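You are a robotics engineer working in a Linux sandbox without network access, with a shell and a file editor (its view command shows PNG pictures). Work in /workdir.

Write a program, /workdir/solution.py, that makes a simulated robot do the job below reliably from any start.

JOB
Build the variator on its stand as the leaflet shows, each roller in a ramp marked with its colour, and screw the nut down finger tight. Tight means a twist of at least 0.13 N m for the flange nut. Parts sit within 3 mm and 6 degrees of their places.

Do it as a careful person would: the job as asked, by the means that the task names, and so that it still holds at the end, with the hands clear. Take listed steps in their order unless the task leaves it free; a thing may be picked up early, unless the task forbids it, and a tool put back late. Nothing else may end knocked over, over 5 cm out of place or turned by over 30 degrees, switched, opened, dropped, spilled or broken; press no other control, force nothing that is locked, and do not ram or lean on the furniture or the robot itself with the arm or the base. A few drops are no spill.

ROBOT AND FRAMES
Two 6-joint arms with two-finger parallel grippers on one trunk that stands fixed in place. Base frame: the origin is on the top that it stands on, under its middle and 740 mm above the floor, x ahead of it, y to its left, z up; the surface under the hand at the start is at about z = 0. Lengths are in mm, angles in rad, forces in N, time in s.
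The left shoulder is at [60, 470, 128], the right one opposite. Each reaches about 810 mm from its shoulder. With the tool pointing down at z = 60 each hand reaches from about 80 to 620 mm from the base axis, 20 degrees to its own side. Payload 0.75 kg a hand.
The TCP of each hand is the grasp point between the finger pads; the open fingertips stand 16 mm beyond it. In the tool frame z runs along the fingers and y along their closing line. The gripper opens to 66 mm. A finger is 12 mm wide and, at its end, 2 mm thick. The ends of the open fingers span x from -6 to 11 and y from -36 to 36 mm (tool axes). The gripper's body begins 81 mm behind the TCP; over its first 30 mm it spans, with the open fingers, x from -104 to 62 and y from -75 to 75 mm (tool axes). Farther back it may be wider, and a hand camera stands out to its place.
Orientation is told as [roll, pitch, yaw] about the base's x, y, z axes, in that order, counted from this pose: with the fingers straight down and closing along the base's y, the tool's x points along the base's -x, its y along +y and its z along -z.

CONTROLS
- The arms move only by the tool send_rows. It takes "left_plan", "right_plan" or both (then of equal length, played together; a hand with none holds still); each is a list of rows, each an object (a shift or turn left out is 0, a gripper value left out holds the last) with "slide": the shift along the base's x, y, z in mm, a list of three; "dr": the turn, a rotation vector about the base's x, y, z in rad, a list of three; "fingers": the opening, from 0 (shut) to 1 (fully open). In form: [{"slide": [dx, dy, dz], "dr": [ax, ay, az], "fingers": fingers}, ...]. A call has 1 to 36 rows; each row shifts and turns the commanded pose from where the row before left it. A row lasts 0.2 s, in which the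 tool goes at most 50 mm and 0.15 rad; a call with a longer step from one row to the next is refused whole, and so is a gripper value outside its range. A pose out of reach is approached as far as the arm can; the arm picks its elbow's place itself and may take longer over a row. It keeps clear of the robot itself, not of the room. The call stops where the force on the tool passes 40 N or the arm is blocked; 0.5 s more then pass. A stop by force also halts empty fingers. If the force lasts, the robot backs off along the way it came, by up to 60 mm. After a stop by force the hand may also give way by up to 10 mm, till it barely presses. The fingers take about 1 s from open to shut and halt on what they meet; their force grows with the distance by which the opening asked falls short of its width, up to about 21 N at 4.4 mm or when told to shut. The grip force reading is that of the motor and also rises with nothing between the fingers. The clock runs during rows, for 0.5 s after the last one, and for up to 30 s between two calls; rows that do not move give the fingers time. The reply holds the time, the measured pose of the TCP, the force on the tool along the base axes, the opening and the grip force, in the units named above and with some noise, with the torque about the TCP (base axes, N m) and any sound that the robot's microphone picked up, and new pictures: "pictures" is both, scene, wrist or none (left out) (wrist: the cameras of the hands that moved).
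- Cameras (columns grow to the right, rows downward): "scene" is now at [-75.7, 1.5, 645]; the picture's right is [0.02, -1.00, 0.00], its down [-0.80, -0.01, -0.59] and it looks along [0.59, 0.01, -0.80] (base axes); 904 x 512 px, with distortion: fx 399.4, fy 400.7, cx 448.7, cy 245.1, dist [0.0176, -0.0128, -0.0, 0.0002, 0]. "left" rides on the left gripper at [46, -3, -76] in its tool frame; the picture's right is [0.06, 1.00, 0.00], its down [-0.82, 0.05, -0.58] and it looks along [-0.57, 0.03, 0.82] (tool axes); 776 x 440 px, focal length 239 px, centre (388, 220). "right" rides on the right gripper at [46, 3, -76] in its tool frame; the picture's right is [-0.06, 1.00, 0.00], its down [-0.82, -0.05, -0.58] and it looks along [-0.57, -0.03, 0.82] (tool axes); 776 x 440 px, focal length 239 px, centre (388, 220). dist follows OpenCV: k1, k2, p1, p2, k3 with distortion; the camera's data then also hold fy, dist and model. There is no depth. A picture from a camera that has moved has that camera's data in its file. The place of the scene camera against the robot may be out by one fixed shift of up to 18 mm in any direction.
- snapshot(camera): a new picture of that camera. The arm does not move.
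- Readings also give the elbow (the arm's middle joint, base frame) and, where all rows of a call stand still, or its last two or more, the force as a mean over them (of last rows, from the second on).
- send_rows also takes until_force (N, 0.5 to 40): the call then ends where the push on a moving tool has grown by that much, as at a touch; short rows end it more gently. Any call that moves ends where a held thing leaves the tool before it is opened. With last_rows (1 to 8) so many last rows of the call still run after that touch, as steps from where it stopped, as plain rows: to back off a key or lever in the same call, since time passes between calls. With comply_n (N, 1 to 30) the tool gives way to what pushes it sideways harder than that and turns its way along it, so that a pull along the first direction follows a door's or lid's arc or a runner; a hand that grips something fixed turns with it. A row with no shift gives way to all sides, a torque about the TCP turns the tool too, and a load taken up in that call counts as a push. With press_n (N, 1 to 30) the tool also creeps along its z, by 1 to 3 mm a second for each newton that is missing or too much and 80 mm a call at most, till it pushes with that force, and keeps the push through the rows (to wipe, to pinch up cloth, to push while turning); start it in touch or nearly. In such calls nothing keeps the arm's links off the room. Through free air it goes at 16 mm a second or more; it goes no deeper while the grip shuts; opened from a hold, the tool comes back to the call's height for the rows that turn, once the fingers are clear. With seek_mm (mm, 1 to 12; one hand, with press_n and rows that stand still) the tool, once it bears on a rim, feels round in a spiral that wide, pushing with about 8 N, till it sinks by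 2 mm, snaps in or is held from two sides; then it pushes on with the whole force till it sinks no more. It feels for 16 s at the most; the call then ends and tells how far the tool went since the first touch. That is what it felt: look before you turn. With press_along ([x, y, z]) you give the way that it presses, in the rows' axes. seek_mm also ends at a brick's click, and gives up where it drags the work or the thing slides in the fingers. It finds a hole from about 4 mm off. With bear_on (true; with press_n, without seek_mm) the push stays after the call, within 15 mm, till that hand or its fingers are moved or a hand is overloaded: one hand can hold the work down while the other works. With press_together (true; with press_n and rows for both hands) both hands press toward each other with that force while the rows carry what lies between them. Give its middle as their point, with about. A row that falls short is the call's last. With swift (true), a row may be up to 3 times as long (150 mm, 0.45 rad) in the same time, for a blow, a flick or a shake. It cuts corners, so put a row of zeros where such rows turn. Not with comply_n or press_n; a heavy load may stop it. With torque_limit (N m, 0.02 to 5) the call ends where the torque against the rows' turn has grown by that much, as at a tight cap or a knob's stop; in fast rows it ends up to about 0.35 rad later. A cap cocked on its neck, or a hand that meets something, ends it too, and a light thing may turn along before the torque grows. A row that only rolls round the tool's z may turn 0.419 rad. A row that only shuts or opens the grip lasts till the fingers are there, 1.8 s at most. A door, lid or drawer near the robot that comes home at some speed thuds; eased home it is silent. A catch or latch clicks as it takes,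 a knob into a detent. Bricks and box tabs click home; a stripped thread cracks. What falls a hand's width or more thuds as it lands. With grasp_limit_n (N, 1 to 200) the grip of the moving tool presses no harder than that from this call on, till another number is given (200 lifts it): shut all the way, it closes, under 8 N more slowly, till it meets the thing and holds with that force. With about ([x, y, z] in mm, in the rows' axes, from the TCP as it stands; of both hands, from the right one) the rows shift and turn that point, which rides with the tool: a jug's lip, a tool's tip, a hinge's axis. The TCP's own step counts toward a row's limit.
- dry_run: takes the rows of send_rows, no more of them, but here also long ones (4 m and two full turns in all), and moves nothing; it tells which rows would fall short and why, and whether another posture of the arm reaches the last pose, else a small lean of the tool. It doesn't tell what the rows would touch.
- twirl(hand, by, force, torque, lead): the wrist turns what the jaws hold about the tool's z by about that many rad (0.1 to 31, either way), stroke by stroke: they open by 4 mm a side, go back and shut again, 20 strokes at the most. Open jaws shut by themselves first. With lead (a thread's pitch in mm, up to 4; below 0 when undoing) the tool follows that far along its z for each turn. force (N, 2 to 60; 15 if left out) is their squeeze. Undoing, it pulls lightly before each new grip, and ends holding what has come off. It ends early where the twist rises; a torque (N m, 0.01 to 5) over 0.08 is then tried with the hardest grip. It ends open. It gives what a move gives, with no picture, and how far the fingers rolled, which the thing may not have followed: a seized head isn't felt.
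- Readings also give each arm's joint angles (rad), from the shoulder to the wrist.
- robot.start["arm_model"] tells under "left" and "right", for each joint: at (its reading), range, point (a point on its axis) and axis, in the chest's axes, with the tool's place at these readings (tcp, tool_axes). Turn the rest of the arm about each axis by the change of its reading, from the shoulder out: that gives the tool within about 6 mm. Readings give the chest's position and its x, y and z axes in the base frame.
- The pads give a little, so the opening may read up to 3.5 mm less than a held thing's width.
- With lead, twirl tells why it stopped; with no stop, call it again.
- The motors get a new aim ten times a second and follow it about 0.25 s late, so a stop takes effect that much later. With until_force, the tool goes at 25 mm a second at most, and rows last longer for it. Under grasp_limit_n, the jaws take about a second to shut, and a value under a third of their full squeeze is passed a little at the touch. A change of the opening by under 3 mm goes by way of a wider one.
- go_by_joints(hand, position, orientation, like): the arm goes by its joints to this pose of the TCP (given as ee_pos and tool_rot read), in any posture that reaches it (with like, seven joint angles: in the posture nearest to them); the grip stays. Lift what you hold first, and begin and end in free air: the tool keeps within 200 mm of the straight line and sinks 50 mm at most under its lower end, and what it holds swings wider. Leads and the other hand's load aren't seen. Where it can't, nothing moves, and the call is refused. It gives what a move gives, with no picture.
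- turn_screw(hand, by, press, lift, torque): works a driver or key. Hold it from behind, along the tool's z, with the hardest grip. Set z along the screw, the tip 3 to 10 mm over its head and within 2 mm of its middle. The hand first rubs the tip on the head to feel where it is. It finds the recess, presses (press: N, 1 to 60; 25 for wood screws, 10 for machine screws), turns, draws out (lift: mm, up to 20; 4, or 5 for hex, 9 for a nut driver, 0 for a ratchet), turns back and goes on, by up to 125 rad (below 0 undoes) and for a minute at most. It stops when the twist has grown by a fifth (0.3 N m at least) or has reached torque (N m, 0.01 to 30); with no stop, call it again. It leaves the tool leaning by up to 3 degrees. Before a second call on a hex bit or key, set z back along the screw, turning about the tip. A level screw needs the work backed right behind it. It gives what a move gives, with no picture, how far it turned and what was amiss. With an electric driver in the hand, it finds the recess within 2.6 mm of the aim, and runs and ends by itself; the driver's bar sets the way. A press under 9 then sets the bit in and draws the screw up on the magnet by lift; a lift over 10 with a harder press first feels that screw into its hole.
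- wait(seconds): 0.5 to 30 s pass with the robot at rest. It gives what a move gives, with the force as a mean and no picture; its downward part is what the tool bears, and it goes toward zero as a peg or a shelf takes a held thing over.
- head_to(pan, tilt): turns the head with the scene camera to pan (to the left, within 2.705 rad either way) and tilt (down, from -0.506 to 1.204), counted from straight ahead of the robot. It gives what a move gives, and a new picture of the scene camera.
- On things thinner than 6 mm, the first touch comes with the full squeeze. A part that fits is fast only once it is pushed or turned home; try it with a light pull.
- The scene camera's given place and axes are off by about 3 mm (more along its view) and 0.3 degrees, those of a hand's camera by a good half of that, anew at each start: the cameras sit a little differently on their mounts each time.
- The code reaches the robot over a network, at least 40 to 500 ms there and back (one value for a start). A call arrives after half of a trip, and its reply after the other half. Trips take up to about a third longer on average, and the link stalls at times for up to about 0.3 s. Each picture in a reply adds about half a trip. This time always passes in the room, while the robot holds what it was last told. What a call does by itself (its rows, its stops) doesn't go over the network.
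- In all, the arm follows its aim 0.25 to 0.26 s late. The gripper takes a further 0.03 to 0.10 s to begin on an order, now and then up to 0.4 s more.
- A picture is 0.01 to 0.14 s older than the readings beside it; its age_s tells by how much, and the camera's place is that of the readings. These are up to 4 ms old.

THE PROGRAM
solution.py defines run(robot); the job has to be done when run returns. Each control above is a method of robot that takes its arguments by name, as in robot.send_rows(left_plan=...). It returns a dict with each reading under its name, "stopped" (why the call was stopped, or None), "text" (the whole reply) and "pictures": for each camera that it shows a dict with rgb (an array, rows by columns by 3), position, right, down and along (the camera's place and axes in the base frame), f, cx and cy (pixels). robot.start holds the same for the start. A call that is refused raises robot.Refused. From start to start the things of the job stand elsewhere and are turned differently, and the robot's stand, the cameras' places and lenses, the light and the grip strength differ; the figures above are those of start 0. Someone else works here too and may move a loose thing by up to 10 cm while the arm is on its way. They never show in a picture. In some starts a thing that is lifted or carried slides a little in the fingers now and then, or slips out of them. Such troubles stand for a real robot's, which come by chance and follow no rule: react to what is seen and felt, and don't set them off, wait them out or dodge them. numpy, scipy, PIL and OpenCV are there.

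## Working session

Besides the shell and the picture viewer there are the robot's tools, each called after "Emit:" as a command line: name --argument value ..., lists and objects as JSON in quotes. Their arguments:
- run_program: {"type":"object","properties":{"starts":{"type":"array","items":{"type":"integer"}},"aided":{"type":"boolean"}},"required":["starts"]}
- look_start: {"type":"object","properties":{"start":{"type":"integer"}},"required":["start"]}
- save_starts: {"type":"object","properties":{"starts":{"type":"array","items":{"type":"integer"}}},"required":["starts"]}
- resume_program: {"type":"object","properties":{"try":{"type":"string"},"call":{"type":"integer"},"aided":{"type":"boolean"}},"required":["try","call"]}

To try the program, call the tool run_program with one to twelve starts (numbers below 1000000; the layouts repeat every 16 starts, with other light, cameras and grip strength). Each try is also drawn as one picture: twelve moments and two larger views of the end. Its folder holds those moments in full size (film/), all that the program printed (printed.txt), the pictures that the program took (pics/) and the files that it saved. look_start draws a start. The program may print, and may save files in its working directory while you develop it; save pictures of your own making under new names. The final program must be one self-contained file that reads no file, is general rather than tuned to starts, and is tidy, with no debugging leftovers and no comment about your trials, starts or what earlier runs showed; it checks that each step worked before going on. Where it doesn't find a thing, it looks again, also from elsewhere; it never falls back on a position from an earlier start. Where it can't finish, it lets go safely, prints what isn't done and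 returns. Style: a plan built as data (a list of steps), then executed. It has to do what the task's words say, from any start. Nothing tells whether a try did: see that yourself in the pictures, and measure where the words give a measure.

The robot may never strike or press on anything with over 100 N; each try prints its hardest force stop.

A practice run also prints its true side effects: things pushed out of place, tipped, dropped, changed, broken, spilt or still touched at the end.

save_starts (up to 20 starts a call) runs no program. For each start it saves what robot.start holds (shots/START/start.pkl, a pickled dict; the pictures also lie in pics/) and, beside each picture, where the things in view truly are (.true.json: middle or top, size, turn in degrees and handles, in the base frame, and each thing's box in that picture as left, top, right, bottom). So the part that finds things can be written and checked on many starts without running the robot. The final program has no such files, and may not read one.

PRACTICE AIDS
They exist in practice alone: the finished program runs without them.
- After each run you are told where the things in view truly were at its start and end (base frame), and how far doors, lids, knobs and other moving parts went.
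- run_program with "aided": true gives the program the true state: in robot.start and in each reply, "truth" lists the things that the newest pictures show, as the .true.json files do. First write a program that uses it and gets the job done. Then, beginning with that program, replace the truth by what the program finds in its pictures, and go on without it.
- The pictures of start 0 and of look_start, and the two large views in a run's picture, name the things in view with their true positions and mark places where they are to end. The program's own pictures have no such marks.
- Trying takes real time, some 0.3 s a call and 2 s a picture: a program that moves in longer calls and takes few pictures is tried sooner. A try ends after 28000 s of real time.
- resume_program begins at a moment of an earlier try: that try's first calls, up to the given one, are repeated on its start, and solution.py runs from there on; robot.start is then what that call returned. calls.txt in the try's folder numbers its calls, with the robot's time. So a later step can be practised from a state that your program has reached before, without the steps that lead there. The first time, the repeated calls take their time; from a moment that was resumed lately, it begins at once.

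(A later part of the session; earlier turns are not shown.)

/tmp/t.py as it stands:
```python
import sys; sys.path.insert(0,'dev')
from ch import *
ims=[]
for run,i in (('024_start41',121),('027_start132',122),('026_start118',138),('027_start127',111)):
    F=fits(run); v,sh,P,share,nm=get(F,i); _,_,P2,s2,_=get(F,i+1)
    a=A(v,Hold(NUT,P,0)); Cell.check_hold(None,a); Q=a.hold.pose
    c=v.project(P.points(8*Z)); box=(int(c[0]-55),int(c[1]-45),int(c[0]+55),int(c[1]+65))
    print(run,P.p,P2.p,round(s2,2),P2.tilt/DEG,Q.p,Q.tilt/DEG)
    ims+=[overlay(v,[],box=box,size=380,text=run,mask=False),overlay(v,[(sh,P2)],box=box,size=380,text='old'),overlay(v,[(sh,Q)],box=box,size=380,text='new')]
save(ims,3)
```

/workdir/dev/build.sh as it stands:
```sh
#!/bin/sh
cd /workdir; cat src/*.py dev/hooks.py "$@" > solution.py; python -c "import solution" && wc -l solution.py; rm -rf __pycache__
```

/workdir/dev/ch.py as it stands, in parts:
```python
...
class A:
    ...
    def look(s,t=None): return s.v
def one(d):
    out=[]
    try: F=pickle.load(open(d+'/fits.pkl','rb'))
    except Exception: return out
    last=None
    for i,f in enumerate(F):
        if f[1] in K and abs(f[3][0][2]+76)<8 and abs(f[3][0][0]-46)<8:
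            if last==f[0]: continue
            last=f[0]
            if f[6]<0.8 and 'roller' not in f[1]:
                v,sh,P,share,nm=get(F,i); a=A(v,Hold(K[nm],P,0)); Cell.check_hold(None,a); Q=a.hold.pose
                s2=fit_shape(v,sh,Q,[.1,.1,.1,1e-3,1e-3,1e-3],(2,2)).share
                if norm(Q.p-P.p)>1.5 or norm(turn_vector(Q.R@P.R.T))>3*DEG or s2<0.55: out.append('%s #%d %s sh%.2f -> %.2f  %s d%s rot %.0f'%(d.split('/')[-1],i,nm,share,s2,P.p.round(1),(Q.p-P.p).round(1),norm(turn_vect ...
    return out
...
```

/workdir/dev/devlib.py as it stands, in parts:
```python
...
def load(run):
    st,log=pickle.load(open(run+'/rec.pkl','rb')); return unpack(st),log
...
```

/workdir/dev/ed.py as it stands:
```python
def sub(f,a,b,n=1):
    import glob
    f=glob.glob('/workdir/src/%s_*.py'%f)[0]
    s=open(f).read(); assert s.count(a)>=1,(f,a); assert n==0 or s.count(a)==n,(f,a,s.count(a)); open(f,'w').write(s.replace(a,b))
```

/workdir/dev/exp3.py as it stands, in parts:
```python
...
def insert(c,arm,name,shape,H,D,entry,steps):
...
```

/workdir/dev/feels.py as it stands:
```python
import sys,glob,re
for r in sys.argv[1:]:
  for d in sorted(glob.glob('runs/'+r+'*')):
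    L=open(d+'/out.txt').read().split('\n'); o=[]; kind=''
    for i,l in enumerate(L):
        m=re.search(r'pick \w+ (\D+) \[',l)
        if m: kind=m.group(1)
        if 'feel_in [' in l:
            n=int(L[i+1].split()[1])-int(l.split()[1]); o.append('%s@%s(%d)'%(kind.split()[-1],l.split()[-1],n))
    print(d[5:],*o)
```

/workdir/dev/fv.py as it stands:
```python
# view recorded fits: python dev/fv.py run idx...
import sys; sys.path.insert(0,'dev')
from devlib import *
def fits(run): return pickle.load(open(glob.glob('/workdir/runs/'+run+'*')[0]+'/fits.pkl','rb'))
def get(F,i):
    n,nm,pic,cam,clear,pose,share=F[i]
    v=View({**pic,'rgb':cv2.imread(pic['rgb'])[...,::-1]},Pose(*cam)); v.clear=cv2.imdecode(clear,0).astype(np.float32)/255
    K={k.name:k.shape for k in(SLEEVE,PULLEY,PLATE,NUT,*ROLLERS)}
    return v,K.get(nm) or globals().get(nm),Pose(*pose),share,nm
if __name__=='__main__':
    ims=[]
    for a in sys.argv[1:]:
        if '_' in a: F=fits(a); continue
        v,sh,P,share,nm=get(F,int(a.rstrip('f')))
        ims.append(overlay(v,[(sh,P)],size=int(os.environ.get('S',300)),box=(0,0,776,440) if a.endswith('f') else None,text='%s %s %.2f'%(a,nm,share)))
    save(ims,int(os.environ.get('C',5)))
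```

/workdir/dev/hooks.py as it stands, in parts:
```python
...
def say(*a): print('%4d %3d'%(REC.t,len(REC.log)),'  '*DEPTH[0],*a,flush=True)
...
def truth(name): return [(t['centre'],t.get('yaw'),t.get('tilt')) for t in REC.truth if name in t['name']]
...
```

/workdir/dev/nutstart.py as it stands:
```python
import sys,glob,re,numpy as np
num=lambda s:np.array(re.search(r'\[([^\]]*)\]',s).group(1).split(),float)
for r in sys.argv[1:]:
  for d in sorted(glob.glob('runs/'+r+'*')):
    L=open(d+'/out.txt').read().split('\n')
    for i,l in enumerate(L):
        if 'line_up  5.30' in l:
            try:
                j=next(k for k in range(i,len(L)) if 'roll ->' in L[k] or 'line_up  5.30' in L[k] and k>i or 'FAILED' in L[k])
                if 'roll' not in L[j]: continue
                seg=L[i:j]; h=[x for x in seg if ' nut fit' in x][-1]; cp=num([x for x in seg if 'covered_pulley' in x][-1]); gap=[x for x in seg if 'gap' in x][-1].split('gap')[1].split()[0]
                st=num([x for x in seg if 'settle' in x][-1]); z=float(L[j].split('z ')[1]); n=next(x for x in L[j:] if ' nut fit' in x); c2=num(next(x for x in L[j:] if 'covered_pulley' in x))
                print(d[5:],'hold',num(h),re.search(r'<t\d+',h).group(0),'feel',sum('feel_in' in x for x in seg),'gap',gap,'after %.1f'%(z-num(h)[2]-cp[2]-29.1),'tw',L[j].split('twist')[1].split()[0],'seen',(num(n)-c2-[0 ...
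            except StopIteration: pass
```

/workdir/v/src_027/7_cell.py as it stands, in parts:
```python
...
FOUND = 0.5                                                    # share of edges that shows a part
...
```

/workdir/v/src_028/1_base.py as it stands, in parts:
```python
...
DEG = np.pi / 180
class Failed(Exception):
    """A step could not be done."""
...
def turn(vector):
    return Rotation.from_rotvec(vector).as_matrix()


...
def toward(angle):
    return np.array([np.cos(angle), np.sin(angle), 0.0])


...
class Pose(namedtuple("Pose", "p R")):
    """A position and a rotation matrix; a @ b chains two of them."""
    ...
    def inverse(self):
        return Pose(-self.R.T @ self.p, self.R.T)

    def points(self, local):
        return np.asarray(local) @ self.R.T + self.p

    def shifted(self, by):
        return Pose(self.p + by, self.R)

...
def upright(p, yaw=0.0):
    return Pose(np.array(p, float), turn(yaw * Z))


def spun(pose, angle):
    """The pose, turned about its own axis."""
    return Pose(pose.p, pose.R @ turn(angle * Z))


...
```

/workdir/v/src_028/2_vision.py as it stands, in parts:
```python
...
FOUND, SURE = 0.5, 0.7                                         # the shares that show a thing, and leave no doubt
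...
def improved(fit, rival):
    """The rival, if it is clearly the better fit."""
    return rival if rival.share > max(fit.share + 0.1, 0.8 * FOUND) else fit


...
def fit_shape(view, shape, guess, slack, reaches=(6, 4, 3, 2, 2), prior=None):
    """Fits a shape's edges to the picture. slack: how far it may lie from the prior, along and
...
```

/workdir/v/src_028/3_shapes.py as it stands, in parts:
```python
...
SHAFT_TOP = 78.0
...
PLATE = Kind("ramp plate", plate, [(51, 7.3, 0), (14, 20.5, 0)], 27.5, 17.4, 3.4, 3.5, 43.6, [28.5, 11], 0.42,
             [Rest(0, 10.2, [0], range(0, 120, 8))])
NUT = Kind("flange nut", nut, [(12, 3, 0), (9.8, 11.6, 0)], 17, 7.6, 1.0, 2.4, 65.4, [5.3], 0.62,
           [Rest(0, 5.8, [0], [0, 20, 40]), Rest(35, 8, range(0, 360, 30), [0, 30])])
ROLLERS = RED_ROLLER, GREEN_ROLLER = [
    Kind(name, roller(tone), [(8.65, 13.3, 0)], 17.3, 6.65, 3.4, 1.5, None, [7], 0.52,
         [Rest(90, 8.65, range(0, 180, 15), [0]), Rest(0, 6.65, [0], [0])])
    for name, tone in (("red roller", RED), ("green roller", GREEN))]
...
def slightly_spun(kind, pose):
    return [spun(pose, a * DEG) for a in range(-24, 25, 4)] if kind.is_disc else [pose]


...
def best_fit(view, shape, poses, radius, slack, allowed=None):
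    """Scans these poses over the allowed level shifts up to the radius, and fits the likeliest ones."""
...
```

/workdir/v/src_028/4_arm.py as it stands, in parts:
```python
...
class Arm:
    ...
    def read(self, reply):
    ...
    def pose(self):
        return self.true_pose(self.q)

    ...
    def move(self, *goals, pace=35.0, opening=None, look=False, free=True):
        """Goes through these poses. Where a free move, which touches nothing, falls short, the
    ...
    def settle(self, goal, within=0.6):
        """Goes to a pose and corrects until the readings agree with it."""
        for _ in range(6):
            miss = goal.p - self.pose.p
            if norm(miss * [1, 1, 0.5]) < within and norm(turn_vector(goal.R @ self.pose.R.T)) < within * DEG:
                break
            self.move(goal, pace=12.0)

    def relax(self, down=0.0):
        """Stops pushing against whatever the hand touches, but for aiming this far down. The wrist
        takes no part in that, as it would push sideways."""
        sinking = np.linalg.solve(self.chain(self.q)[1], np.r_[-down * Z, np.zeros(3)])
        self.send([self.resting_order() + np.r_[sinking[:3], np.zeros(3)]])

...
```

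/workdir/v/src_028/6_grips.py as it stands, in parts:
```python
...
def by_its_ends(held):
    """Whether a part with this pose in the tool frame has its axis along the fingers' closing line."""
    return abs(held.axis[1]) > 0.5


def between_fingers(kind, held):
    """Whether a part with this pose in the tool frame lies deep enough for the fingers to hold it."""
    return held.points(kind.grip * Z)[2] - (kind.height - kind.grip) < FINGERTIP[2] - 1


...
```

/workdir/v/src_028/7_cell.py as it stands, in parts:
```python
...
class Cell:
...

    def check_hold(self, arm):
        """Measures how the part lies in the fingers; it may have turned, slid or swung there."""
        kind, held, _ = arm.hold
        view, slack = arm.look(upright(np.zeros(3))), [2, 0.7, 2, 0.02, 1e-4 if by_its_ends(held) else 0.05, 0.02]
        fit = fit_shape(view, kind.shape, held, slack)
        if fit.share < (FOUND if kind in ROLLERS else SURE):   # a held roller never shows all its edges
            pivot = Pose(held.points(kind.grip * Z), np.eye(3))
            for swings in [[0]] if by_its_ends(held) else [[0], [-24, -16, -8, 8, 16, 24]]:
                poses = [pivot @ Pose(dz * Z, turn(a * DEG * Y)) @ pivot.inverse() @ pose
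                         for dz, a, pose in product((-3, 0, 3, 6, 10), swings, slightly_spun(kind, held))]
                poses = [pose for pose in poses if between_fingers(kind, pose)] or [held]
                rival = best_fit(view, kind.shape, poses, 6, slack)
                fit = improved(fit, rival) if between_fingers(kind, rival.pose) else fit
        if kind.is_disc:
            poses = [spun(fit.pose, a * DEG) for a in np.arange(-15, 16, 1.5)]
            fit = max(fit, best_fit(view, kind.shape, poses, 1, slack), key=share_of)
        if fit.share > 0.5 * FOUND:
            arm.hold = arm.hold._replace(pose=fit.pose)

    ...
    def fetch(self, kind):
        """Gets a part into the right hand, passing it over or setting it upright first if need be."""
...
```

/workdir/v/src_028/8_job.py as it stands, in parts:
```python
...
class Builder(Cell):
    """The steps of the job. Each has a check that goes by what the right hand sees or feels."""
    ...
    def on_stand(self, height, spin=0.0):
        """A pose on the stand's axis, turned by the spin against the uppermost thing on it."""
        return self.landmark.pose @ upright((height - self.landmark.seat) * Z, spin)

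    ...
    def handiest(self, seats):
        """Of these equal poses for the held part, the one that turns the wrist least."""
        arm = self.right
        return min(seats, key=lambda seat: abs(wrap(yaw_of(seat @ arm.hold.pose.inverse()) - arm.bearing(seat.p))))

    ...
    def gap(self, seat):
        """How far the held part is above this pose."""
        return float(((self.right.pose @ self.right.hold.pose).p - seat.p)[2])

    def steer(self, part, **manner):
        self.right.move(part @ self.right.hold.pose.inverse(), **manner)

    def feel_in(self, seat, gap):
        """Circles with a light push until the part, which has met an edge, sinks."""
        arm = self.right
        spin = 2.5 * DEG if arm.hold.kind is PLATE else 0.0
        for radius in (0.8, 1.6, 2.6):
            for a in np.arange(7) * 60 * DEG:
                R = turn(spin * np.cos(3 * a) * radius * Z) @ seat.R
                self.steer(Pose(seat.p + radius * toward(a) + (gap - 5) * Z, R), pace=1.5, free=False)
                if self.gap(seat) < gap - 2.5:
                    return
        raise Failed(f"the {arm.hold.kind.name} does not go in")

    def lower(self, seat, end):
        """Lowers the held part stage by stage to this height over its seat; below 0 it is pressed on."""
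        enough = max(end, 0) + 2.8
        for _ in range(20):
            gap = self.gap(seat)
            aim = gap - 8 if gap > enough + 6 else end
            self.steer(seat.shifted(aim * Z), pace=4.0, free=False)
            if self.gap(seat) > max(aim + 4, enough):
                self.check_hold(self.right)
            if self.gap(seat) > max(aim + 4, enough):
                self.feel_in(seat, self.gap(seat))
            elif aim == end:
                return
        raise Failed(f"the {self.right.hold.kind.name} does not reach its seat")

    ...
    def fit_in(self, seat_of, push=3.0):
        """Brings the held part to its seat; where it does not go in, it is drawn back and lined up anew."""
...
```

```bash
cd /workdir && for s in 136 138 142; do grep -B12 -A8 -E "feel_in \[.* (10.07|4.68|6.87)" runs/028_start$s/out.txt | cut -c1-125; echo; done
```

```text
 346 194      settle ->  [0.3 0.5 0.3]
 346 195      #95 green roller fit[ 295.8 -259.5   20.1]<t90 y91> sh0.86 n44 d [-0.1 -0.2 -0. ]
 347 196      set_fingers ->  0 w 13.2
 349 197      #96 green roller fit[ 3.1 -6.8 15. ]<t90 y90> sh0.80 n20 d [-0.1 -0.1  0.3]
 352 198    #97 pulley fit[290.3 -55.1  33.7]<t0 y33> sh0.85 n254 d [-0.2  0.2  0.2]
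 352 198    line_up  7
 352 198      #98 green roller fit[ 2.8 -6.8 15.1]<t90 y90> sh0.63 n19 d [-0.3 -0.   0.1]
 352 198      #99 pulley fit[290.3 -55.1  33.7]<t0 y33> sh0.84 n254 d [-0.  0.  0.]
 354 199      settle ->  [ 0.2 -0.1 -0.1]
 354 199    lower [313.7 -74.3  53.9]<t90 y64> -0.00
 355 201      #100 green roller fit[ 2.6 -6.8 15.1]<t90 y90> sh0.47 n19 d [-0.1 -0.  -0. ]
 355 201      #101 green roller fit[ 3.8 -6.8 12.1]<t90 y90> sh0.59 n17 d [ 1.  -0.1 -0. ]
 355 201      feel_in [313.7 -74.3  53.9]<t90 y64> 10.07
 393 221    lower ->  gap 2.3 
 395 223    set_fingers ->  22 w 21.8
 397 224  is_laid green roller 5
 398 225    #102 pulley fit[290.6 -55.4  33.6]<t0 y36> sh0.90 n332 d [ 0.3 -0.3 -0. ]
 398 225    #103 green roller fit[312.7 -73.3  50.1]<t89 y67> sh0.61 n44 d [-0.3 -0.4  0.1]
 398 225  is_laid -> True 
 398 225  mount ramp plate
 398 225    inspect ramp plate [ 432.8 -312.6   20.2]

 317 174      set_fingers ->  0 w 12.7
 318 175      #78 green roller fit[ 3.1 -6.7 14.4]<t90 y89> sh0.95 n19 d [-0.3 -0.   0.2]
 323 176    #79 pulley fit[301.7 -53.7  33.6]<t0 y33> sh0.85 n263 d [0.  0.3 0.2]
 323 176    line_up  7
 323 176      #80 green roller fit[ 3.4 -6.7 14.6]<t90 y89> sh0.42 n19 d [0.4 0.  0.2]
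 323 176      #81 green roller fit[ 2.3 -5.6 17.5]<t90 y89> sh0.65 n20 d [-0.7  1.1  6.1]
 323 176      #82 pulley fit[301.7 -53.7  33.6]<t0 y33> sh0.85 n263 d [-0. -0.  0.]
 327 179      settle ->  [ 0.1  0.6 -0.2]
 327 179    lower [306.7 -23.8  51.5]<t90 y-176> -0.00
 329 181      #83 green roller fit[ 2.  -5.6 17.4]<t90 y89> sh0.38 n21 d [-0.3  0.  -0.1]
 329 181      #84 green roller fit[ 0.6 -6.1 20.7]<t90 y89> sh0.55 n20 d [-1.7 -0.6  6.2]
 330 183      #85 green roller fit[ 0.7 -6.1 20.7]<t90 y89> sh0.76 n21 d [ 0.1 -0.  -0.1]
 330 183      feel_in [306.7 -23.8  51.5]<t90 y-176> 4.68
 366 203    lower ->  gap 1.3 
 368 205    set_fingers ->  22 w 21.9
 370 206  is_laid green roller 1
 371 207    #86 pulley fit[301.4 -54.   33.6]<t0 y33> sh0.87 n339 d [-0.3 -0.4  0. ]
 371 207    #87 green roller fit[305.6 -26.3  50.1]<t90 y-178> sh0.52 n42 d [-1.1 -0.2  0. ]
 371 207  is_laid -> True 
 371 207  lay_roller green roller 3
 371 207    inspect green roller [ 251.9 -316.    18.6]

 504 223      #97 green roller fit[ 242.5 -213.2   19.5]<t90 y89> sh1.00 n42 d [-0.6 -0.1  1.4]
 509 226      settle ->  [-0.1  0.1  0.1]
 509 227      #98 green roller fit[ 242.3 -212.9   19.4]<t90 y90> sh0.91 n44 d [-0.1  0.2 -0.1]
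 512 228      set_fingers ->  0 w 12.6
 514 229      #99 green roller fit[ 4.  -6.5 15.6]<t90 y89> sh0.95 n20 d [0.4 0.1 0.5]
 519 230    #100 pulley fit[293.2 -69.5  33.8]<t0 y31> sh0.87 n267 d [0.2 0.2 0.1]
 519 230    line_up  7
 519 230      #101 green roller fit[ 3.9 -6.4 16. ]<t90 y89> sh0.81 n21 d [-0.1  0.2  0.4]
 519 230      #102 pulley fit[293.2 -69.5  33.8]<t0 y31> sh0.87 n266 d [0. 0. 0.]
 528 235      settle ->  [ 0.1  0.3 -0.1]
 528 235    lower [299.4 -39.8  53.3]<t90 y-178> -0.00
 529 237      #103 green roller fit[ 3.9 -6.4 16.2]<t90 y89> sh0.90 n21 d [-0.  -0.1  0.2]
 529 237      feel_in [299.4 -39.8  53.3]<t90 y-178> 6.87
 572 256    lower ->  gap 0.0 
 575 258    set_fingers ->  22 w 22.2
 577 259  is_laid green roller 1
 578 260    #104 pulley fit[293.4 -70.3  34. ]<t0 y33> sh0.89 n335 d [ 0.2 -0.7  0.1]
 578 260    #105 green roller fit[298.5 -42.3  50.3]<t90 y-177> sh0.64 n44 d [-0.2  0.  -0. ]
 578 260  is_laid -> True 
 578 260  lay_roller green roller 3
 578 260    inspect green roller [ 239.5 -333.    18.6]
```

```bash
cd /workdir && C=5 S=300 python dev/fv.py 028_start138 78 80 81 83 84 028_start136 96 98 100 101 028_start142 103
```

```text
(no output)
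```

View /workdir/v/a.png

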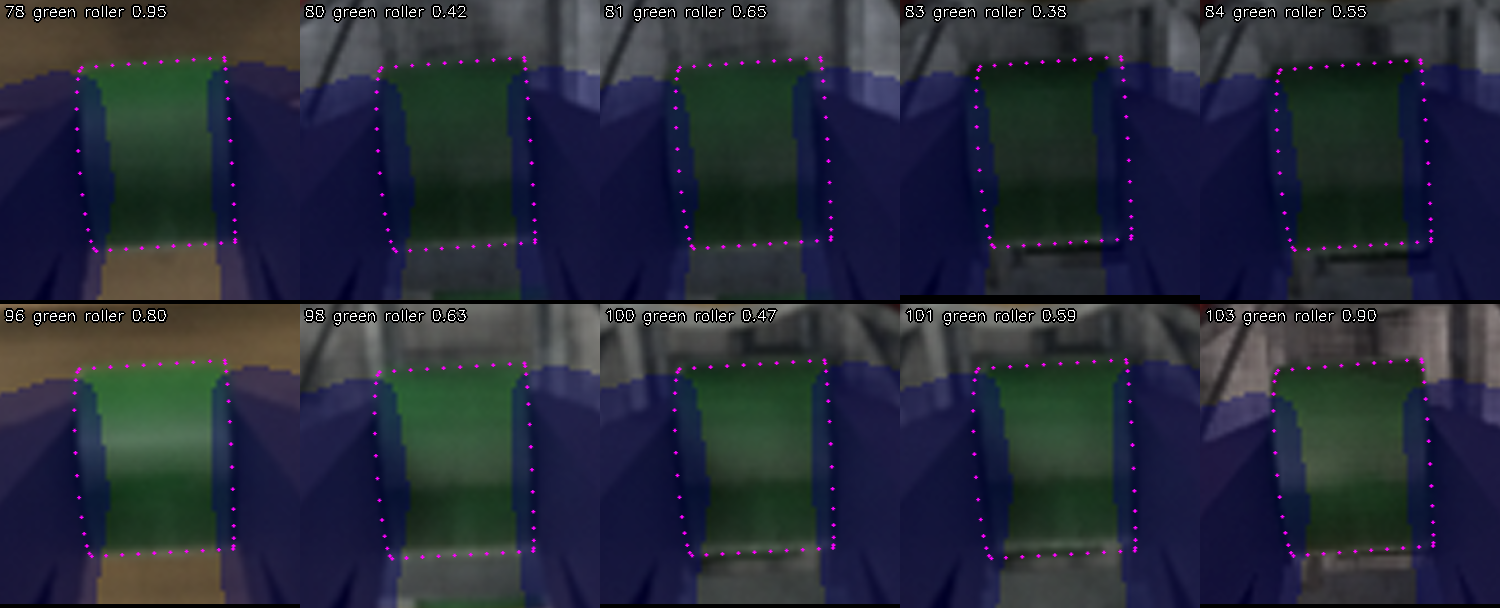

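```bash
cd /workdir && python - <<'E'
import pickle,numpy as np
np.set_printoptions(precision=1,suppress=True,linewidth=200)
for run,a,b in(('028_start138',175,205),('028_start142',234,258)):
    st,log=pickle.load(open('runs/%s/rec.pkl'%run,'rb'))
    for n in range(a,b):
        nm,arg,r=log[n]
        if nm=='send_rows':
            rows=arg.get('right_plan'); print(n+1,len(rows),np.sum([x.get('slide',[0,0,0]) for x in rows],0),np.array(r['right_ee_pos']),np.array(r['right_wrist_force']),r['right_width'])
E
```

```text
176 21 [ 44.5 163.5  18. ] [303.6 -28.3  86.2] [-0.9 -3.5  2.6] 12.7
177 4 [-1.7  1.2 12.2] [302.  -30.2  77.9] [ 9.5 17.1  0.4] 12.7
178 3 [0.2 0.3 1.4] [302.4 -30.3  79.3] [ 9.8 16.8 -0.8] 12.7
179 3 [0.3 2.3 4.3] [302.2 -30.3  80.2] [ 3.5  3.9 -3.9] 12.7
180 5 [  0.2  -3.5 -31. ] [303.  -29.8  77.8] [ 2.2  4.6 13.7] 12.7
182 4 [-1.7 -1.   1. ] [303.1 -29.6  77.6] [ 4.   8.2 12.5] 12.7
184 6 [ 0.8  0.1 -0.4] [303.1 -29.5  77.7] [0.8 1.4 8.2] 12.7
185 6 [-1.  -0.6  0.1] [303.  -29.8  77.9] [-1.2 -3.9  5.8] 12.7
186 6 [-0.2  1.3 -0.1] [302.9 -29.6  77.7] [-0.6 -2.4  7.3] 12.7
187 6 [-0.8 -0.5 -0.1] [302.8 -29.6  77.6] [ 5.5  8.3 11.7] 12.7
188 6 [-0.2 -2.   0. ] [302.6 -29.8  77.7] [ 0.3 -0.1  7.4] 12.7
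189 6 [ 3.2  0.3 -0. ] [302.5 -29.8  77.5] [ 3.3  8.8 10.5] 12.7
190 6 [-0.2 -0.6  0.1] [302.5 -30.3  77.8] [-5.3 -7.3  5.7] 12.7
191 6 [2.9 2.9 3.8] [303.1 -30.1  78. ] [ -6.6 -10.1   1.5] 12.7
192 6 [-2.6  2.4  0. ] [303.4 -29.5  77.8] [ -7.6 -14.1   2.5] 12.7
193 6 [-2.6 -1.9 -3.8] [303.5 -29.1  77.4] [ 3.2  5.1 11.1] 12.7
194 7 [-0.8 -1.4 -0. ] [303.4 -29.1  77.3] [ 7.  12.9 13.8] 12.7
195 7 [ 0.3 -1.2 -0.1] [303.2 -29.3  77.3] [1.6 3.9 7.9] 12.7
196 6 [ 2.7 -2.2  0.1] [303.2 -29.9  77.3] [3.1 6.8 9.6] 12.7
197 6 [2.9 4.3 3.8] [303.7 -30.1  77.5] [-2.1 -2.9  5.1] 12.7
198 6 [ 1. -0.  0.] [304.1 -30.1  77.6] [ -7.7 -13.5   2.2] 12.7
199 6 [-3.1  3.3  0. ] [304.4 -29.4  77.7] [ -5.3 -12.4   1.4] 12.7
200 7 [-3.5 -1.9 -3.8] [304.1 -28.5  77.5] [ 3.7  4.7 10.2] 12.7
201 7 [-0.9 -0.5 18.9] [299.8 -30.1  75.3] [ 3.8  7.7 -2.2] 12.7
202 5 [ 2.9 -4.7 -0.1] [299.7 -33.2  74. ] [ 8.3 17.5 -0.4] 12.7
203 3 [  2.1   3.8 -14.8] [300.7 -31.9  74.3] [ -8.4 -14.6  -1.9] 12.7
204 1 [-1.8 -0.4  7.2] [300.5 -31.9  74.4] [-3.6 -6.5 -3.6] 12.7
205 1 [0 0 0] [300.2 -31.9  74.5] [-4.2 -6.8 -2.7] 21.9
235 3 [0.2 0.4 0.6] [294.3 -28.3  78.7] [ 0.9  1.3 -5.6] 12.6
236 4 [ -1.3  -2.4 -30.9] [296.4 -27.5  75.7] [ 3.5  7.  16.3] 12.6
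238 6 [0.4 2.6 3.7] [296.4 -26.7  75.9] [ -5.6 -10.3   6. ] 12.6
239 6 [-2.1 -2.4 -3.8] [296.3 -26.6  75.8] [ -4.5 -10.    4.6] 12.6
240 6 [-0.1  1.2  0. ] [296.6 -26.2  76. ] [-2.5 -5.4  9.1] 12.6
241 7 [-1.1 -1.9 -0. ] [296.5 -26.2  76. ] [ 2.7  5.2 10.7] 12.6
242 7 [ 0.4 -0.7 -0. ] [296.3 -26.4  75.9] [ 2.4  4.3 11.3] 12.6
243 6 [0.8 0.  0. ] [296.1 -26.5  75.9] [1.  2.9 9.4] 12.6
244 6 [0.4 0.7 0. ] [295.9 -26.7  75.7] [-3.7 -5.6  4.8] 12.6
245 6 [2.5 3.1 3.9] [296.2 -26.   75.8] [-2.3 -4.2  4.9] 12.6
246 6 [-0.8  1.4  0. ] [296.2 -25.8  75.7] [ -6.7 -15.    1.5] 12.6
247 6 [-3.3 -3.1 -3.9] [296.1 -25.7  75.6] [0.8 0.4 8.5] 12.6
248 7 [-0.1 -0.2 -0. ] [295.9 -25.7  75.5] [ 8.8 13.6 14.5] 12.6
249 7 [ 0.1 -2.6 -0. ] [295.6 -25.9  75.4] [ 6.9 12.9 13.6] 12.6
250 6 [ 3.4 -0.9  0. ] [295.6 -26.1  75.4] [ 3.6  9.3 11.5] 12.6
251 6 [2.5 4.4 3.9] [296.  -26.7  75.9] [ -7.4 -12.7   2.9] 12.6
252 6 [-0.8  1.   0. ] [296.4 -25.9  76. ] [-2.6 -5.6  4.3] 12.6
253 6 [-1.3  2.2  0. ] [296.4 -24.9  75.6] [ -6.4 -13.1   1.9] 12.6
254 7 [-3.6 -1.8 -3.9] [296.3 -24.4  75.2] [ 8.5 12.2 15.5] 12.7
255 7 [-1.3 -2.2 18.9] [292.8 -28.3  72.9] [ 9.1 12.8 -1.6] 12.7
256 4 [  5.4   0.9 -17. ] [293.6 -28.5  68.9] [-5.6 -9.4  0.2] 12.7
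257 1 [-2.5 -0.9  8.6] [293.4 -28.2  68.8] [5.5 7.8 0.4] 12.6
258 1 [0 0 0] [292.9 -28.2  68.9] [3.3 5.4 0.6] 22.2
```

```bash
cd /workdir
cat > /tmp/x.py <<'E'
REPLAY=('028_start139',291)
def start_nut(self):
    self.fetch(NUT)
    arm, rest = self.right, SHAFT_TOP - NUT.entries[0]
    spin = self.handiest([self.on_stand(rest, a * DEG) for a in range(0, 360, 10)]).yaw - self.landmark.pose.yaw
    self.fit_in(lambda: self.on_stand(rest, spin))
    seat=self.on_stand(rest, spin); gap=self.gap(seat); inv=arm.hold.pose.inverse()
    def go(radius,a,hop):
        aim=Pose(seat.p+radius*toward(a)+gap*Z,seat.R)
        arm.move(*[aim.shifted(2.5*Z)@inv]*hop,aim.shifted(-5*Z)@inv,pace=2.5 if hop else 1.5,free=False)
        say('hop' if hop else 'press',radius,round(a/DEG),(arm.pose@arm.hold.pose).p-seat.p,self.robot.last['right_wrist_force'])
        return self.gap(seat)<gap-2.0
    for hop in (0,1,1,1):
        for radius,a in product((0.8,1.6),np.arange(6)*60*DEG):
            if go(radius,a,hop): break
        arm.look(); say(truth('nut'),truth('plate'))
        self.steer(seat.shifted(10*Z),pace=4.0,free=False); arm.look(); say('lifted',self.gap(seat),truth('nut'),truth('plate'))
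        if self.gap(seat)<7: break
        arm.settle(seat.shifted(8.3*Z)@inv); self.steer(seat.shifted(-3*Z),pace=4.0,free=False); gap=self.gap(seat); say('again',(arm.pose@arm.hold.pose).p-seat.p)
    raise SystemError('end')
PLAN=[s._replace(action=start_nut) if s.action.__name__=='start_nut' else s for s in PLAN]
Builder.start_nut=start_nut
E
sh dev/build.sh /tmp/x.py
```

```text
2016 solution.py
```

Emit:
resume_program --try "028_start139" --call 291 --aided true

```text
start 139: the program ran to its end; ended at 763 s after 74 calls; force stops 0; side effects: va nut is still touched; picture: runs/031_start139/film.png
truly, at the start (base frame, mm): steel sleeve middle [357.0, 229.0, 29.0], turned 64.0 degrees; variator pulley middle [153.0, -27.0, 14.0], turned -101.0 degrees; red roller middle [301.0, -195.0, 19.0], turned 0.0 degrees; green roller middle [246.0, -195.0, 19.0], turned 0.0 degrees; red roller middle [246.0, -257.0, 19.0], turned 0.0 degrees; green roller middle [301.0, -257.0, 19.0], turned 0.0 degrees; red roller middle [301.0, -319.0, 19.0], turned 0.0 degrees; green roller middle [246.0, -319.0, 19.0], turned 0.0 degrees; ramp plate middle [416.0, -151.0, 21.0], turned -178.0 degrees; flange nut middle [405.0, -4.0, 16.0], turned -127.0 degrees; brown shorts middle [366.0, 566.0, 38.0], its own corners (two of the hem, then the upper outer ends) [[376.0, 612.0, 5.0], [246.0, 603.0, 5.0], [248.0, 498.0, 10.0], [396.0, 473.0, 6.0]], the middle of its top edge [290.0, 546.0, 5.0], 18% lying open; small yellow tub middle [345.0, 560.0, 43.0], turned -90.0 degrees; variator stand middle [295.0, -60.0, 49.0], turned -90.0 degrees; variator parts board middle [340.0, -60.0, 7.0], turned -90.0 degrees
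truly, at the end (base frame, mm): variator pulley middle [295.0, -62.0, 49.0], turned -89.0 degrees; ramp plate middle [295.0, -62.0, 65.0], turned 151.0 degrees; flange nut middle [295.0, -61.0, 89.0], turned -89.0 degrees; variator stand middle [295.0, -61.0, 49.0], turned -90.0 degrees; variator parts board middle [340.0, -60.0, 7.0], turned -90.0 degrees; brown shorts middle [366.0, 566.0, 38.0], its own corners (two of the hem, then the upper outer ends) [[376.0, 612.0, 5.0], [246.0, 603.0, 5.0], [248.0, 498.0, 10.0], [396.0, 473.0, 6.0]], the middle of its top edge [290.0, 546.0, 5.0], 18% lying open; small yellow tub middle [345.0, 560.0, 43.0], turned -90.0 degrees; variator leaflet middle [587.0, -60.0, 133.0], turned -89.0 degrees
```

```bash
cd /workdir; awk '/---- live/{f=1} f' runs/031_start139/out.txt | grep -v "#" | cut -c1-160 | head -60
```

```text
---- live
 593 291    lower ->  gap 2.4 []
 618 292    press 0.8 0 [ 0.6  1.6 -0. ] [-2.6, -2.1, 3.3]
 618 293    [([295.0, -61.0, 91.0], -89.0, 3)] [([295.0, -60.0, 65.0], 151.0, 0)]
 620 295    lifted 9.271981195077828 [([294.0, -62.0, 101.0], -89.0, 0)] [([294.0, -62.0, 65.0], 151.0, 0)]
 630 301    settle ->  [ 0.3 -0.5 -0.2]
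 633 302    again [-0.5  0.4 -1.7]
 635 303    hop 0.8 0 [ 0.   0.5 -1.8] [1.1, 4.3, 13.7]
 637 304    hop 0.8 60 [ 0.1  0.6 -1.8] [3.3, 7.5, 15.4]
 640 305    hop 0.8 120 [-0.2  0.9 -1.9] [2.2, 5.2, 16.3]
 642 306    hop 0.8 180 [-0.5  0.3 -1.9] [1.9, 5.5, 15.7]
 645 307    hop 0.8 240 [-0.5 -0.  -1.9] [1.2, 2.9, 8.3]
 647 308    hop 0.8 300 [-0.5  0.  -2. ] [1.2, 3.0, 13.6]
 650 309    hop 1.6 0 [ 0.   0.1 -2.2] [-0.3, 3.4, 14.0]
 652 310    hop 1.6 60 [-0.1  0.6 -2.2] [-0.6, 1.0, 13.3]
 655 311    hop 1.6 120 [-0.3  0.7 -2.2] [2.7, 6.2, 17.3]
 657 312    hop 1.6 180 [-0.6 -0.  -2.1] [5.7, 9.2, 15.4]
 660 313    hop 1.6 240 [-0.6 -0.1 -2.1] [-1.9, -2.3, 7.0]
 662 314    hop 1.6 300 [-0.5 -0.1 -2.1] [-2.0, 1.5, 10.6]
 662 315    [([294.0, -62.0, 89.0], -89.0, 0)] [([294.0, -62.0, 65.0], 151.0, 0)]
 665 317    lifted 7.295641996384532 [([295.0, -64.0, 99.0], -89.0, 1)] [([294.0, -62.0, 65.0], 151.0, 0)]
 671 320    settle ->  [-0.2 -0.  -0.3]
 672 321    again [-0.4  0.2 -2.2]
 675 322    hop 0.8 0 [-0.3  0.3 -2.4] [1.9, 3.6, 17.1]
 677 323    hop 0.8 60 [-0.3  0.3 -2.4] [0.5, 2.8, 16.3]
 680 324    hop 0.8 120 [-0.1  0.6 -2.4] [2.1, 6.1, 17.5]
 682 325    hop 0.8 180 [-0.3  0.7 -2.4] [1.2, 2.5, 14.4]
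 685 326    hop 0.8 240 [ 0.1  0.6 -2.4] [3.5, 5.2, 15.0]
 687 327    hop 0.8 300 [ 0.4  0.2 -2.4] [3.6, 7.6, 15.4]
 690 328    hop 1.6 0 [ 0.3  0.5 -2.5] [1.6, 4.1, 16.2]
 692 329    hop 1.6 60 [ 0.2  0.7 -2.5] [3.0, 5.2, 16.3]
 695 330    hop 1.6 120 [ 0.2  0.9 -2.5] [0.9, 2.4, 13.3]
 697 331    hop 1.6 180 [-0.2  0.8 -2.5] [1.8, 2.2, 12.0]
 700 332    hop 1.6 240 [-0.1  0.1 -2.6] [4.6, 5.8, 15.5]
 702 333    hop 1.6 300 [-0.   0.3 -2.6] [3.2, 6.6, 16.3]
 702 334    [([295.0, -62.0, 89.0], -89.0, 0)] [([295.0, -62.0, 65.0], 151.0, 0)]
 705 336    lifted 8.569255269223518 [([293.0, -63.0, 101.0], -89.0, 1)] [([295.0, -62.0, 65.0], 151.0, 0)]
 715 342    settle ->  [ 0.3 -0.  -1.1]
 718 343    again [ 0.   0.7 -2.6]
 720 344    hop 0.8 0 [ 0.4  1.  -2.7] [2.0, 3.7, 15.6]
 722 345    hop 0.8 60 [ 0.5  1.1 -2.7] [3.3, 5.6, 16.6]
 725 346    hop 0.8 120 [ 0.1  1.3 -2.7] [-0.5, 1.5, 12.0]
 727 347    hop 0.8 180 [-0.   0.7 -2.7] [1.7, 3.5, 14.8]
 730 348    hop 0.8 240 [ 0.1  0.9 -2.7] [0.8, 2.3, 13.6]
 732 349    hop 0.8 300 [ 0.2  1.3 -2.7] [1.7, 5.2, 16.3]
 735 350    hop 1.6 0 [ 0.8  0.9 -2.8] [1.3, 6.1, 17.2]
 738 351    hop 1.6 60 [ 0.7  1.1 -2.8] [-3.1, -3.8, 10.4]
 740 352    hop 1.6 120 [ 0.4  1.6 -2.7] [4.1, 6.3, 16.4]
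 743 353    hop 1.6 180 [ 0.1  0.8 -2.7] [2.7, 5.5, 13.9]
 745 354    hop 1.6 240 [ 0.2  0.7 -2.7] [2.8, 7.7, 14.7]
 747 355    hop 1.6 300 [ 0.3  0.6 -2.8] [2.7, 7.5, 16.1]
 747 356    [([295.0, -61.0, 89.0], -89.0, 0)] [([295.0, -61.0, 65.0], 151.0, 0)]
 750 358    lifted 8.70923612339034 [([294.0, -62.0, 101.0], -89.0, 0)] [([295.0, -61.0, 65.0], 151.0, 0)]
 760 364    settle ->  [-0.1 -0.9  2.1]
 762 365    again [ 0.1  0.8 -1.8]
Traceback (most recent call last):
  File "solution.py", line 1991, in run
    try: instrument(); run0(REC)
                       ~~~~^^^^^
  File "solution.py", line 1888, in run
```

```bash
cd /workdir && python - <<'E'
import sys; sys.path.insert(0,'dev')
from ed import sub
sub(8,'''    def steer(self, part, **manner):
        self.right.move(part @ self.right.hold.pose.inverse(), **manner)

    def feel_in(self, seat, gap):
        """Circles with a light push until the part, which has met an edge, sinks."""
        arm = self.right
        spin = 2.5 * DEG if arm.hold.kind is PLATE else 0.0
        for radius in (0.8, 1.6, 2.6):
            for a in np.arange(7) * 60 * DEG:
                R = turn(spin * np.cos(3 * a) * radius * Z) @ seat.R
                self.steer(Pose(seat.p + radius * toward(a) + (gap - 5) * Z, R), pace=1.5, free=False)
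                if self.gap(seat) < gap - 2.5:
                    return
        raise Failed(f"the {arm.hold.kind.name} does not go in")
''','''    def steer(self, *poses, **manner):
        self.right.move(*(pose @ self.right.hold.pose.inverse() for pose in poses), **manner)

    def feel_in(self, seat):
        """Circles with a light push, and then in small hops, until a part that has met an edge sinks;
        tells whether it did."""
        gap, spin = self.gap(seat), 2.5 * DEG if self.right.hold.kind is PLATE else 0.0
        for radius, heights in ((0.8, [-5]), (1.6, [2.5, -5]), (2.6, [2.5, -5])):
            for a in np.arange(7) * 60 * DEG:
                aim = spun(seat, spin * np.cos(3 * a) * radius).shifted(radius * toward(a))
                self.steer(*(aim.shifted((gap + dz) * Z) for dz in heights), pace=1.5 * len(heights), free=False)
                if self.gap(seat) < gap - 2.5:
                    return True
        return False
''')
sub(8,'''            if self.gap(seat) > max(aim + 4, enough):
                self.feel_in(seat, self.gap(seat))
            elif aim == end:
                return
''','''            if self.gap(seat) > max(aim + 4, enough):
                if not self.feel_in(seat):
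                    break
            elif aim == end:
                return
''')
sub(8,'''        self.fit_in(lambda: self.on_stand(rest, spin))
        arm.relax(down=8.0)
''','''        self.fit_in(lambda: self.on_stand(rest, spin))
        seat = self.on_stand(rest, spin)
        if self.gap(seat) > 1.0:                               # it may be perched on the shaft's chamfer
            self.feel_in(seat)
            self.lower(seat, -3.0)
        arm.relax(down=8.0)
''')
import re
s=open('src/7_cell.py').read()
a=s.index('    def check_hold'); b=s.index('        if kind.is_disc:\n            poses = [spun(fit.pose')
s=s[:a]+'''    def check_hold(self, arm):
        """Measures how the part lies in the fingers; it may have turned, slid or swung there. A held
        roller shows too little of itself to tell its depth."""
        kind, held, _ = arm.hold
        view, slack = arm.look(upright(np.zeros(3))), [2, 0.5, 0.6, 0.02, 1e-4 if by_its_ends(held) else 0.05, 0.02]
        fit = fit_shape(view, kind.shape, held, slack)
        enough, depths = (FOUND, [0]) if kind in ROLLERS else (SURE, [-3, 0, 3, 6, 10])
        if fit.share < enough:
            pivot = Pose(held.points(kind.grip * Z), np.eye(3))
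            for swings in [[0]] if by_its_ends(held) else [[0], [-24, -16, -8, 8, 16, 24]]:
                poses = [pivot @ Pose(dz * Z, turn(a * DEG * Y)) @ pivot.inverse() @ pose
                         for dz, a, pose in product(depths, swings, slightly_spun(kind, held))]
                poses = [pose for pose in poses if between_fingers(kind, pose)] or [held]
                rival = best_fit(view, kind.shape, poses, 6, slack, lambda shifts: shifts[:, 1] == 0)
                fit = improved(fit, rival) if between_fingers(kind, rival.pose) else fit
'''+s[b:]
open('src/7_cell.py','w').write(s)
E
python /tmp/t.py; sed -i "s/f\[6\]<0.8 and 'roller' not in f\[1\]/f[6]<0.7/" dev/ch.py;  timeout 550 python dev/ch.py 023 024 025 026 027 028 | grep -v "d\[-\?0\.[0-9 ] *-\?0\.[0-9 ] *-\?0\.[0-9 ]\] rot [01]$" | cut -c1-120
```

```text
024_start41 [ 2.17 -0.1  21.41] [-2.88 -0.29 22.29] 0.78 174.1048313579199 [-0.96 -0.16 21.22] 179.84709789139973
027_start132 [ 1.5   0.24 22.68] [-2.85 -0.56 21.14] 0.53 165.27550196459683 [ 0.18  0.2  19.67] 179.79769246804236
026_start118 [ 2.   -0.06 22.95] [-1.49 -0.24 21.81] 0.82 179.03099568590426 [-0.32 -0.12 19.87] 179.83136682451797
027_start127 [ 0.13  0.04 20.65] [-4.77 -0.11 31.69] 0.7 164.21898145206634 [-0.44  0.01 20.67] 178.89175420926395
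023_start35 #75 green roller sh0.53 -> 0.53  [ 2.7 -6.6 15.4] d[0. 0. 0.] rot 0
023_start37 #23 sleeve sh0.36 -> 0.91  [ 2.9 -0.1 38.4] d[-0.5 -0.  -2.9] rot 0
023_start37 #80 green roller sh0.54 -> 0.54  [ 1.9 -6.6 13.8] d[-0.  0.  0.] rot 0
023_start38 #17 sleeve sh0.56 -> 0.85  [ 2.9  0.  39.1] d[ 1.1 -0.  -3. ] rot 0
023_start45 #45 red roller sh0.48 -> 0.52  [ 3.8 -6.8 15. ] d[-0. -0.  0.] rot 0
023_start45 #53 red roller sh0.61 -> 0.50  [ 2.7 -6.6 14.9] d[ 0.  0. -0.] rot 0
023_start45 #73 green roller sh0.53 -> 0.53  [ 3.  -6.6 14.8] d[ 0. -0.  0.] rot 0
023_start45 #92 green roller sh0.55 -> 0.50  [ 3.8 -6.6 13.9] d[0. 0. 0.] rot 0
023_start45 #99 plate sh0.52 -> 0.73  [ 3.6 -0.2 30. ] d[-0. -0.  0.] rot 5
023_start63 #72 green roller sh0.47 -> 0.47  [ 2.6 -6.6 14.1] d[-0. -0.  0.] rot 0
023_start63 #94 green roller sh0.50 -> 0.50  [ 2.3 -6.7 14.7] d[-0. -0.  0.] rot 0
023_start63 #101 plate sh0.47 -> 0.70  [ 7.2 -0.  32.4] d[-0. -0.  0.] rot 5
024_start100 #34 red roller sh0.47 -> 0.47  [ 2.5 -6.6 14.4] d[-0. -0.  0.] rot 0
024_start100 #44 red roller sh0.58 -> 0.53  [ 3.3 -6.6 14.3] d[-0. -0. -0.] rot 0
024_start100 #62 green roller sh0.59 -> 0.53  [ 3.1 -6.7 14.3] d[ 0. -0.  0.] rot 0
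024_start100 #87 plate sh0.47 -> 0.70  [ 4.  -0.1 30.3] d[-0.   0.1  0.1] rot 12
024_start102 #84 green roller sh0.53 -> 0.53  [ 2.5 -6.7 14.9] d[-0. -0.  0.] rot 0
024_start104 #76 green roller sh0.50 -> 0.50  [ 2.9 -6.5 14.4] d[-0.  0.  0.] rot 0
024_start106 #98 green roller sh0.57 -> 0.50  [ 4.5 -6.5 15.1] d[0. 0. 0.] rot 0
024_start108 #78 green roller sh0.50 -> 0.50  [ 3.4 -6.4 14.5] d[ 0.   0.1 -0. ] rot 0
024_start109 #57 red roller sh0.50 -> 0.50  [ 2.6 -6.6 13.7] d[-0. -0. -0.] rot 0
024_start109 #64 red roller sh0.59 -> 0.53  [ 3.2 -6.7 14.5] d[-0. -0. -0.] rot 0
024_start109 #93 green roller sh0.53 -> 0.53  [ 2.3 -6.5 14.3] d[0. 0. 0.] rot 0
024_start109 #117 nut sh0.67 -> 0.82  [-0.1 -0.1 23.8] d[ 1.7  0.1 -2.9] rot 1
024_start110 #29 sleeve sh0.47 -> 0.56  [ 4.4 -0.1 38.9] d[ 9.2 -0.1  4.6] rot 16
024_start112 #130 nut sh0.64 -> 0.84  [-0.5 -0.2 21.4] d[ 1.8  0.1 -2.9] rot 1
024_start39 #81 green roller sh0.50 -> 0.50  [ 3.1 -6.8 14.8] d[-0.  0.  0.] rot 0
024_start39 #123 nut sh0.60 -> 0.81  [-0.7 -0.2 22.8] d[ 1.9  0.1 -3. ] rot 1
024_start41 #121 nut sh0.45 -> 0.81  [ 2.2 -0.1 21.4] d[-3.1 -0.1 -0.2] rot 1
025_start117 #93 green roller sh0.52 -> 0.52  [ 3.8 -6.6 15.6] d[-0.  0.  0.] rot 0
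025_start120 #110 plate sh0.51 -> 0.77  [ 3.1 -0.1 32.2] d[-0.   0.1  0.7] rot 5
026_start118 #138 nut sh0.38 -> 0.83  [ 2.  -0.1 23. ] d[-2.3 -0.1 -3.1] rot 1
026_start120 #28 pulley sh0.41 -> 0.94  [ 1.2  0.  39.7] d[ 1.2 -0.   2. ] rot 3
026_start120 #37 pulley sh0.17 -> 0.91  [ 3.5  0.2 35.6] d[ 1.7 -0.9  7.2] rot 11
026_start120 #41 pulley sh0.12 -> 0.89  [ 3.1 -0.1 35.1] d[3.  0.2 6.4] rot 12
026_start120 #44 pulley sh0.13 -> 0.93  [ 3.6 -0.2 36.2] d[2.7 0.3 5.1] rot 12
026_start120 #98 green roller sh0.57 -> 0.50  [ 3.7 -6.8 14. ] d[-0. -0.  0.] rot 0
027_start122 #22 sleeve sh0.35 -> 0.93  [ 4.1  0.4 39.9] d[-0.3 -0.1 -3. ] rot 0
027_start123 #74 green roller sh0.47 -> 0.45  [ 2.9 -6.7 14.7] d[-0. -0.  0.] rot 0
027_start125 #121 nut sh0.67 -> 0.79  [-0.3 -0.3 22.7] d[ 1.9  0.3 -3. ] rot 0
027_start126 #30 sleeve sh0.49 -> 0.51  [ 3.2 -0.1 39.3] d[ 0.2 -0.   0. ] rot 0
027_start126 #48 red roller sh0.56 -> 0.50  [ 3.5 -6.6 14.2] d[0. 0. 0.] rot 0
027_start126 #59 red roller sh0.53 -> 0.53  [ 3.7 -6.8 14.6] d[-0. -0. -0.] rot 0
027_start126 #68 red roller sh0.47 -> 0.47  [ 3.  -6.6 13.9] d[-0. -0. -0.] rot 0
027_start126 #78 green roller sh0.50 -> 0.50  [ 1.4 -6.6 14.5] d[ 0. -0.  0.] rot 0
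027_start126 #96 green roller sh0.42 -> 0.53  [ 2.6 -6.8 14.8] d[-5.3 -0.   0. ] rot 0
027_start131 #69 red roller sh0.50 -> 0.50  [ 3.3 -6.7 14.8] d[ 0. -0.  0.] rot 0
027_start131 #96 green roller sh0.50 -> 0.50  [ 3.1 -6.8 14.5] d[ 0. -0.  0.] rot 0
027_start132 #20 sleeve sh0.53 -> 0.53  [ 3.6  0.1 37.8] d[ 0. -0. -0.] rot 0
027_start132 #57 red roller sh0.47 -> 0.47  [ 2.2 -6.6 14.1] d[-0.  0.  0.] rot 0
027_start132 #60 red roller sh0.53 -> 0.53  [ 2.2 -6.6 14.2] d[-0.  0. -0.] rot 0
027_start132 #69 green roller sh0.44 -> 0.44  [ 3.1 -6.6 14.3] d[0. 0. 0.] rot 0
027_start132 #122 nut sh0.26 -> 0.59  [ 1.5  0.2 22.7] d[-1.3 -0.  -3. ] rot 0
027_start132 #125 nut sh0.66 -> 0.79  [-2.3 -0.3 20.3] d[3.1 0.3 0.1] rot 22
028_start133 #57 red roller sh0.50 -> 0.50  [ 4.2 -6.8 15. ] d[ 0.  0. -0.] rot 0
028_start135 #121 nut sh0.62 -> 0.83  [ 1.8  0.  22.1] d[-2.4 -0.1 -2.9] rot 0
028_start136 #10 sleeve sh0.45 -> 0.96  [ 7.6  0.  39.2] d[-0.   0.  -2.8] rot 1
028_start136 #80 green roller sh0.53 -> 0.53  [ 3.3 -6.5 14.3] d[-0.  0.  0.] rot 0
028_start136 #100 green roller sh0.47 -> 0.47  [ 2.6 -6.8 15.1] d[-0. -0.  0.] rot 0
028_start138 #80 green roller sh0.42 -> 0.45  [ 3.4 -6.7 14.6] d[ 0.1 -0.  -0. ] rot 0
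028_start138 #83 green roller sh0.38 -> 0.38  [ 2.  -5.6 17.4] d[-0.  0.  0.] rot 0
028_start140 #51 red roller sh0.47 -> 0.47  [ 3.  -6.6 14.1] d[-0. -0.  0.] rot 0
028_start140 #98 green roller sh0.44 -> 0.44  [ 2.6 -6.7 14.9] d[-0. -0.  0.] rot 0
028_start141 #53 red roller sh0.47 -> 0.47  [ 3.1 -6.6 14.8] d[-0. -0.  0.] rot 0
028_start142 #36 sleeve sh0.60 -> 0.76  [28.3  0.1 27.5] d[-1.1 -0.1  0.3] rot 8
028_start142 #122 green roller sh0.52 -> 0.52  [ 3.5 -6.6 15.4] d[-0.  0.  0.] rot 0
028_start144 #61 red roller sh0.50 -> 0.50  [ 2.6 -6.7 15.3] d[-0. -0.  0.] rot 0
028_start144 #99 green roller sh0.50 -> 0.53  [ 2.8 -6.7 13.9] d[-0. -0. -0.] rot 0
028_start144 #108 green roller sh0.54 -> 0.54  [ 2.1 -6.7 14.2] d[-0.  0.  0.] rot 0
```

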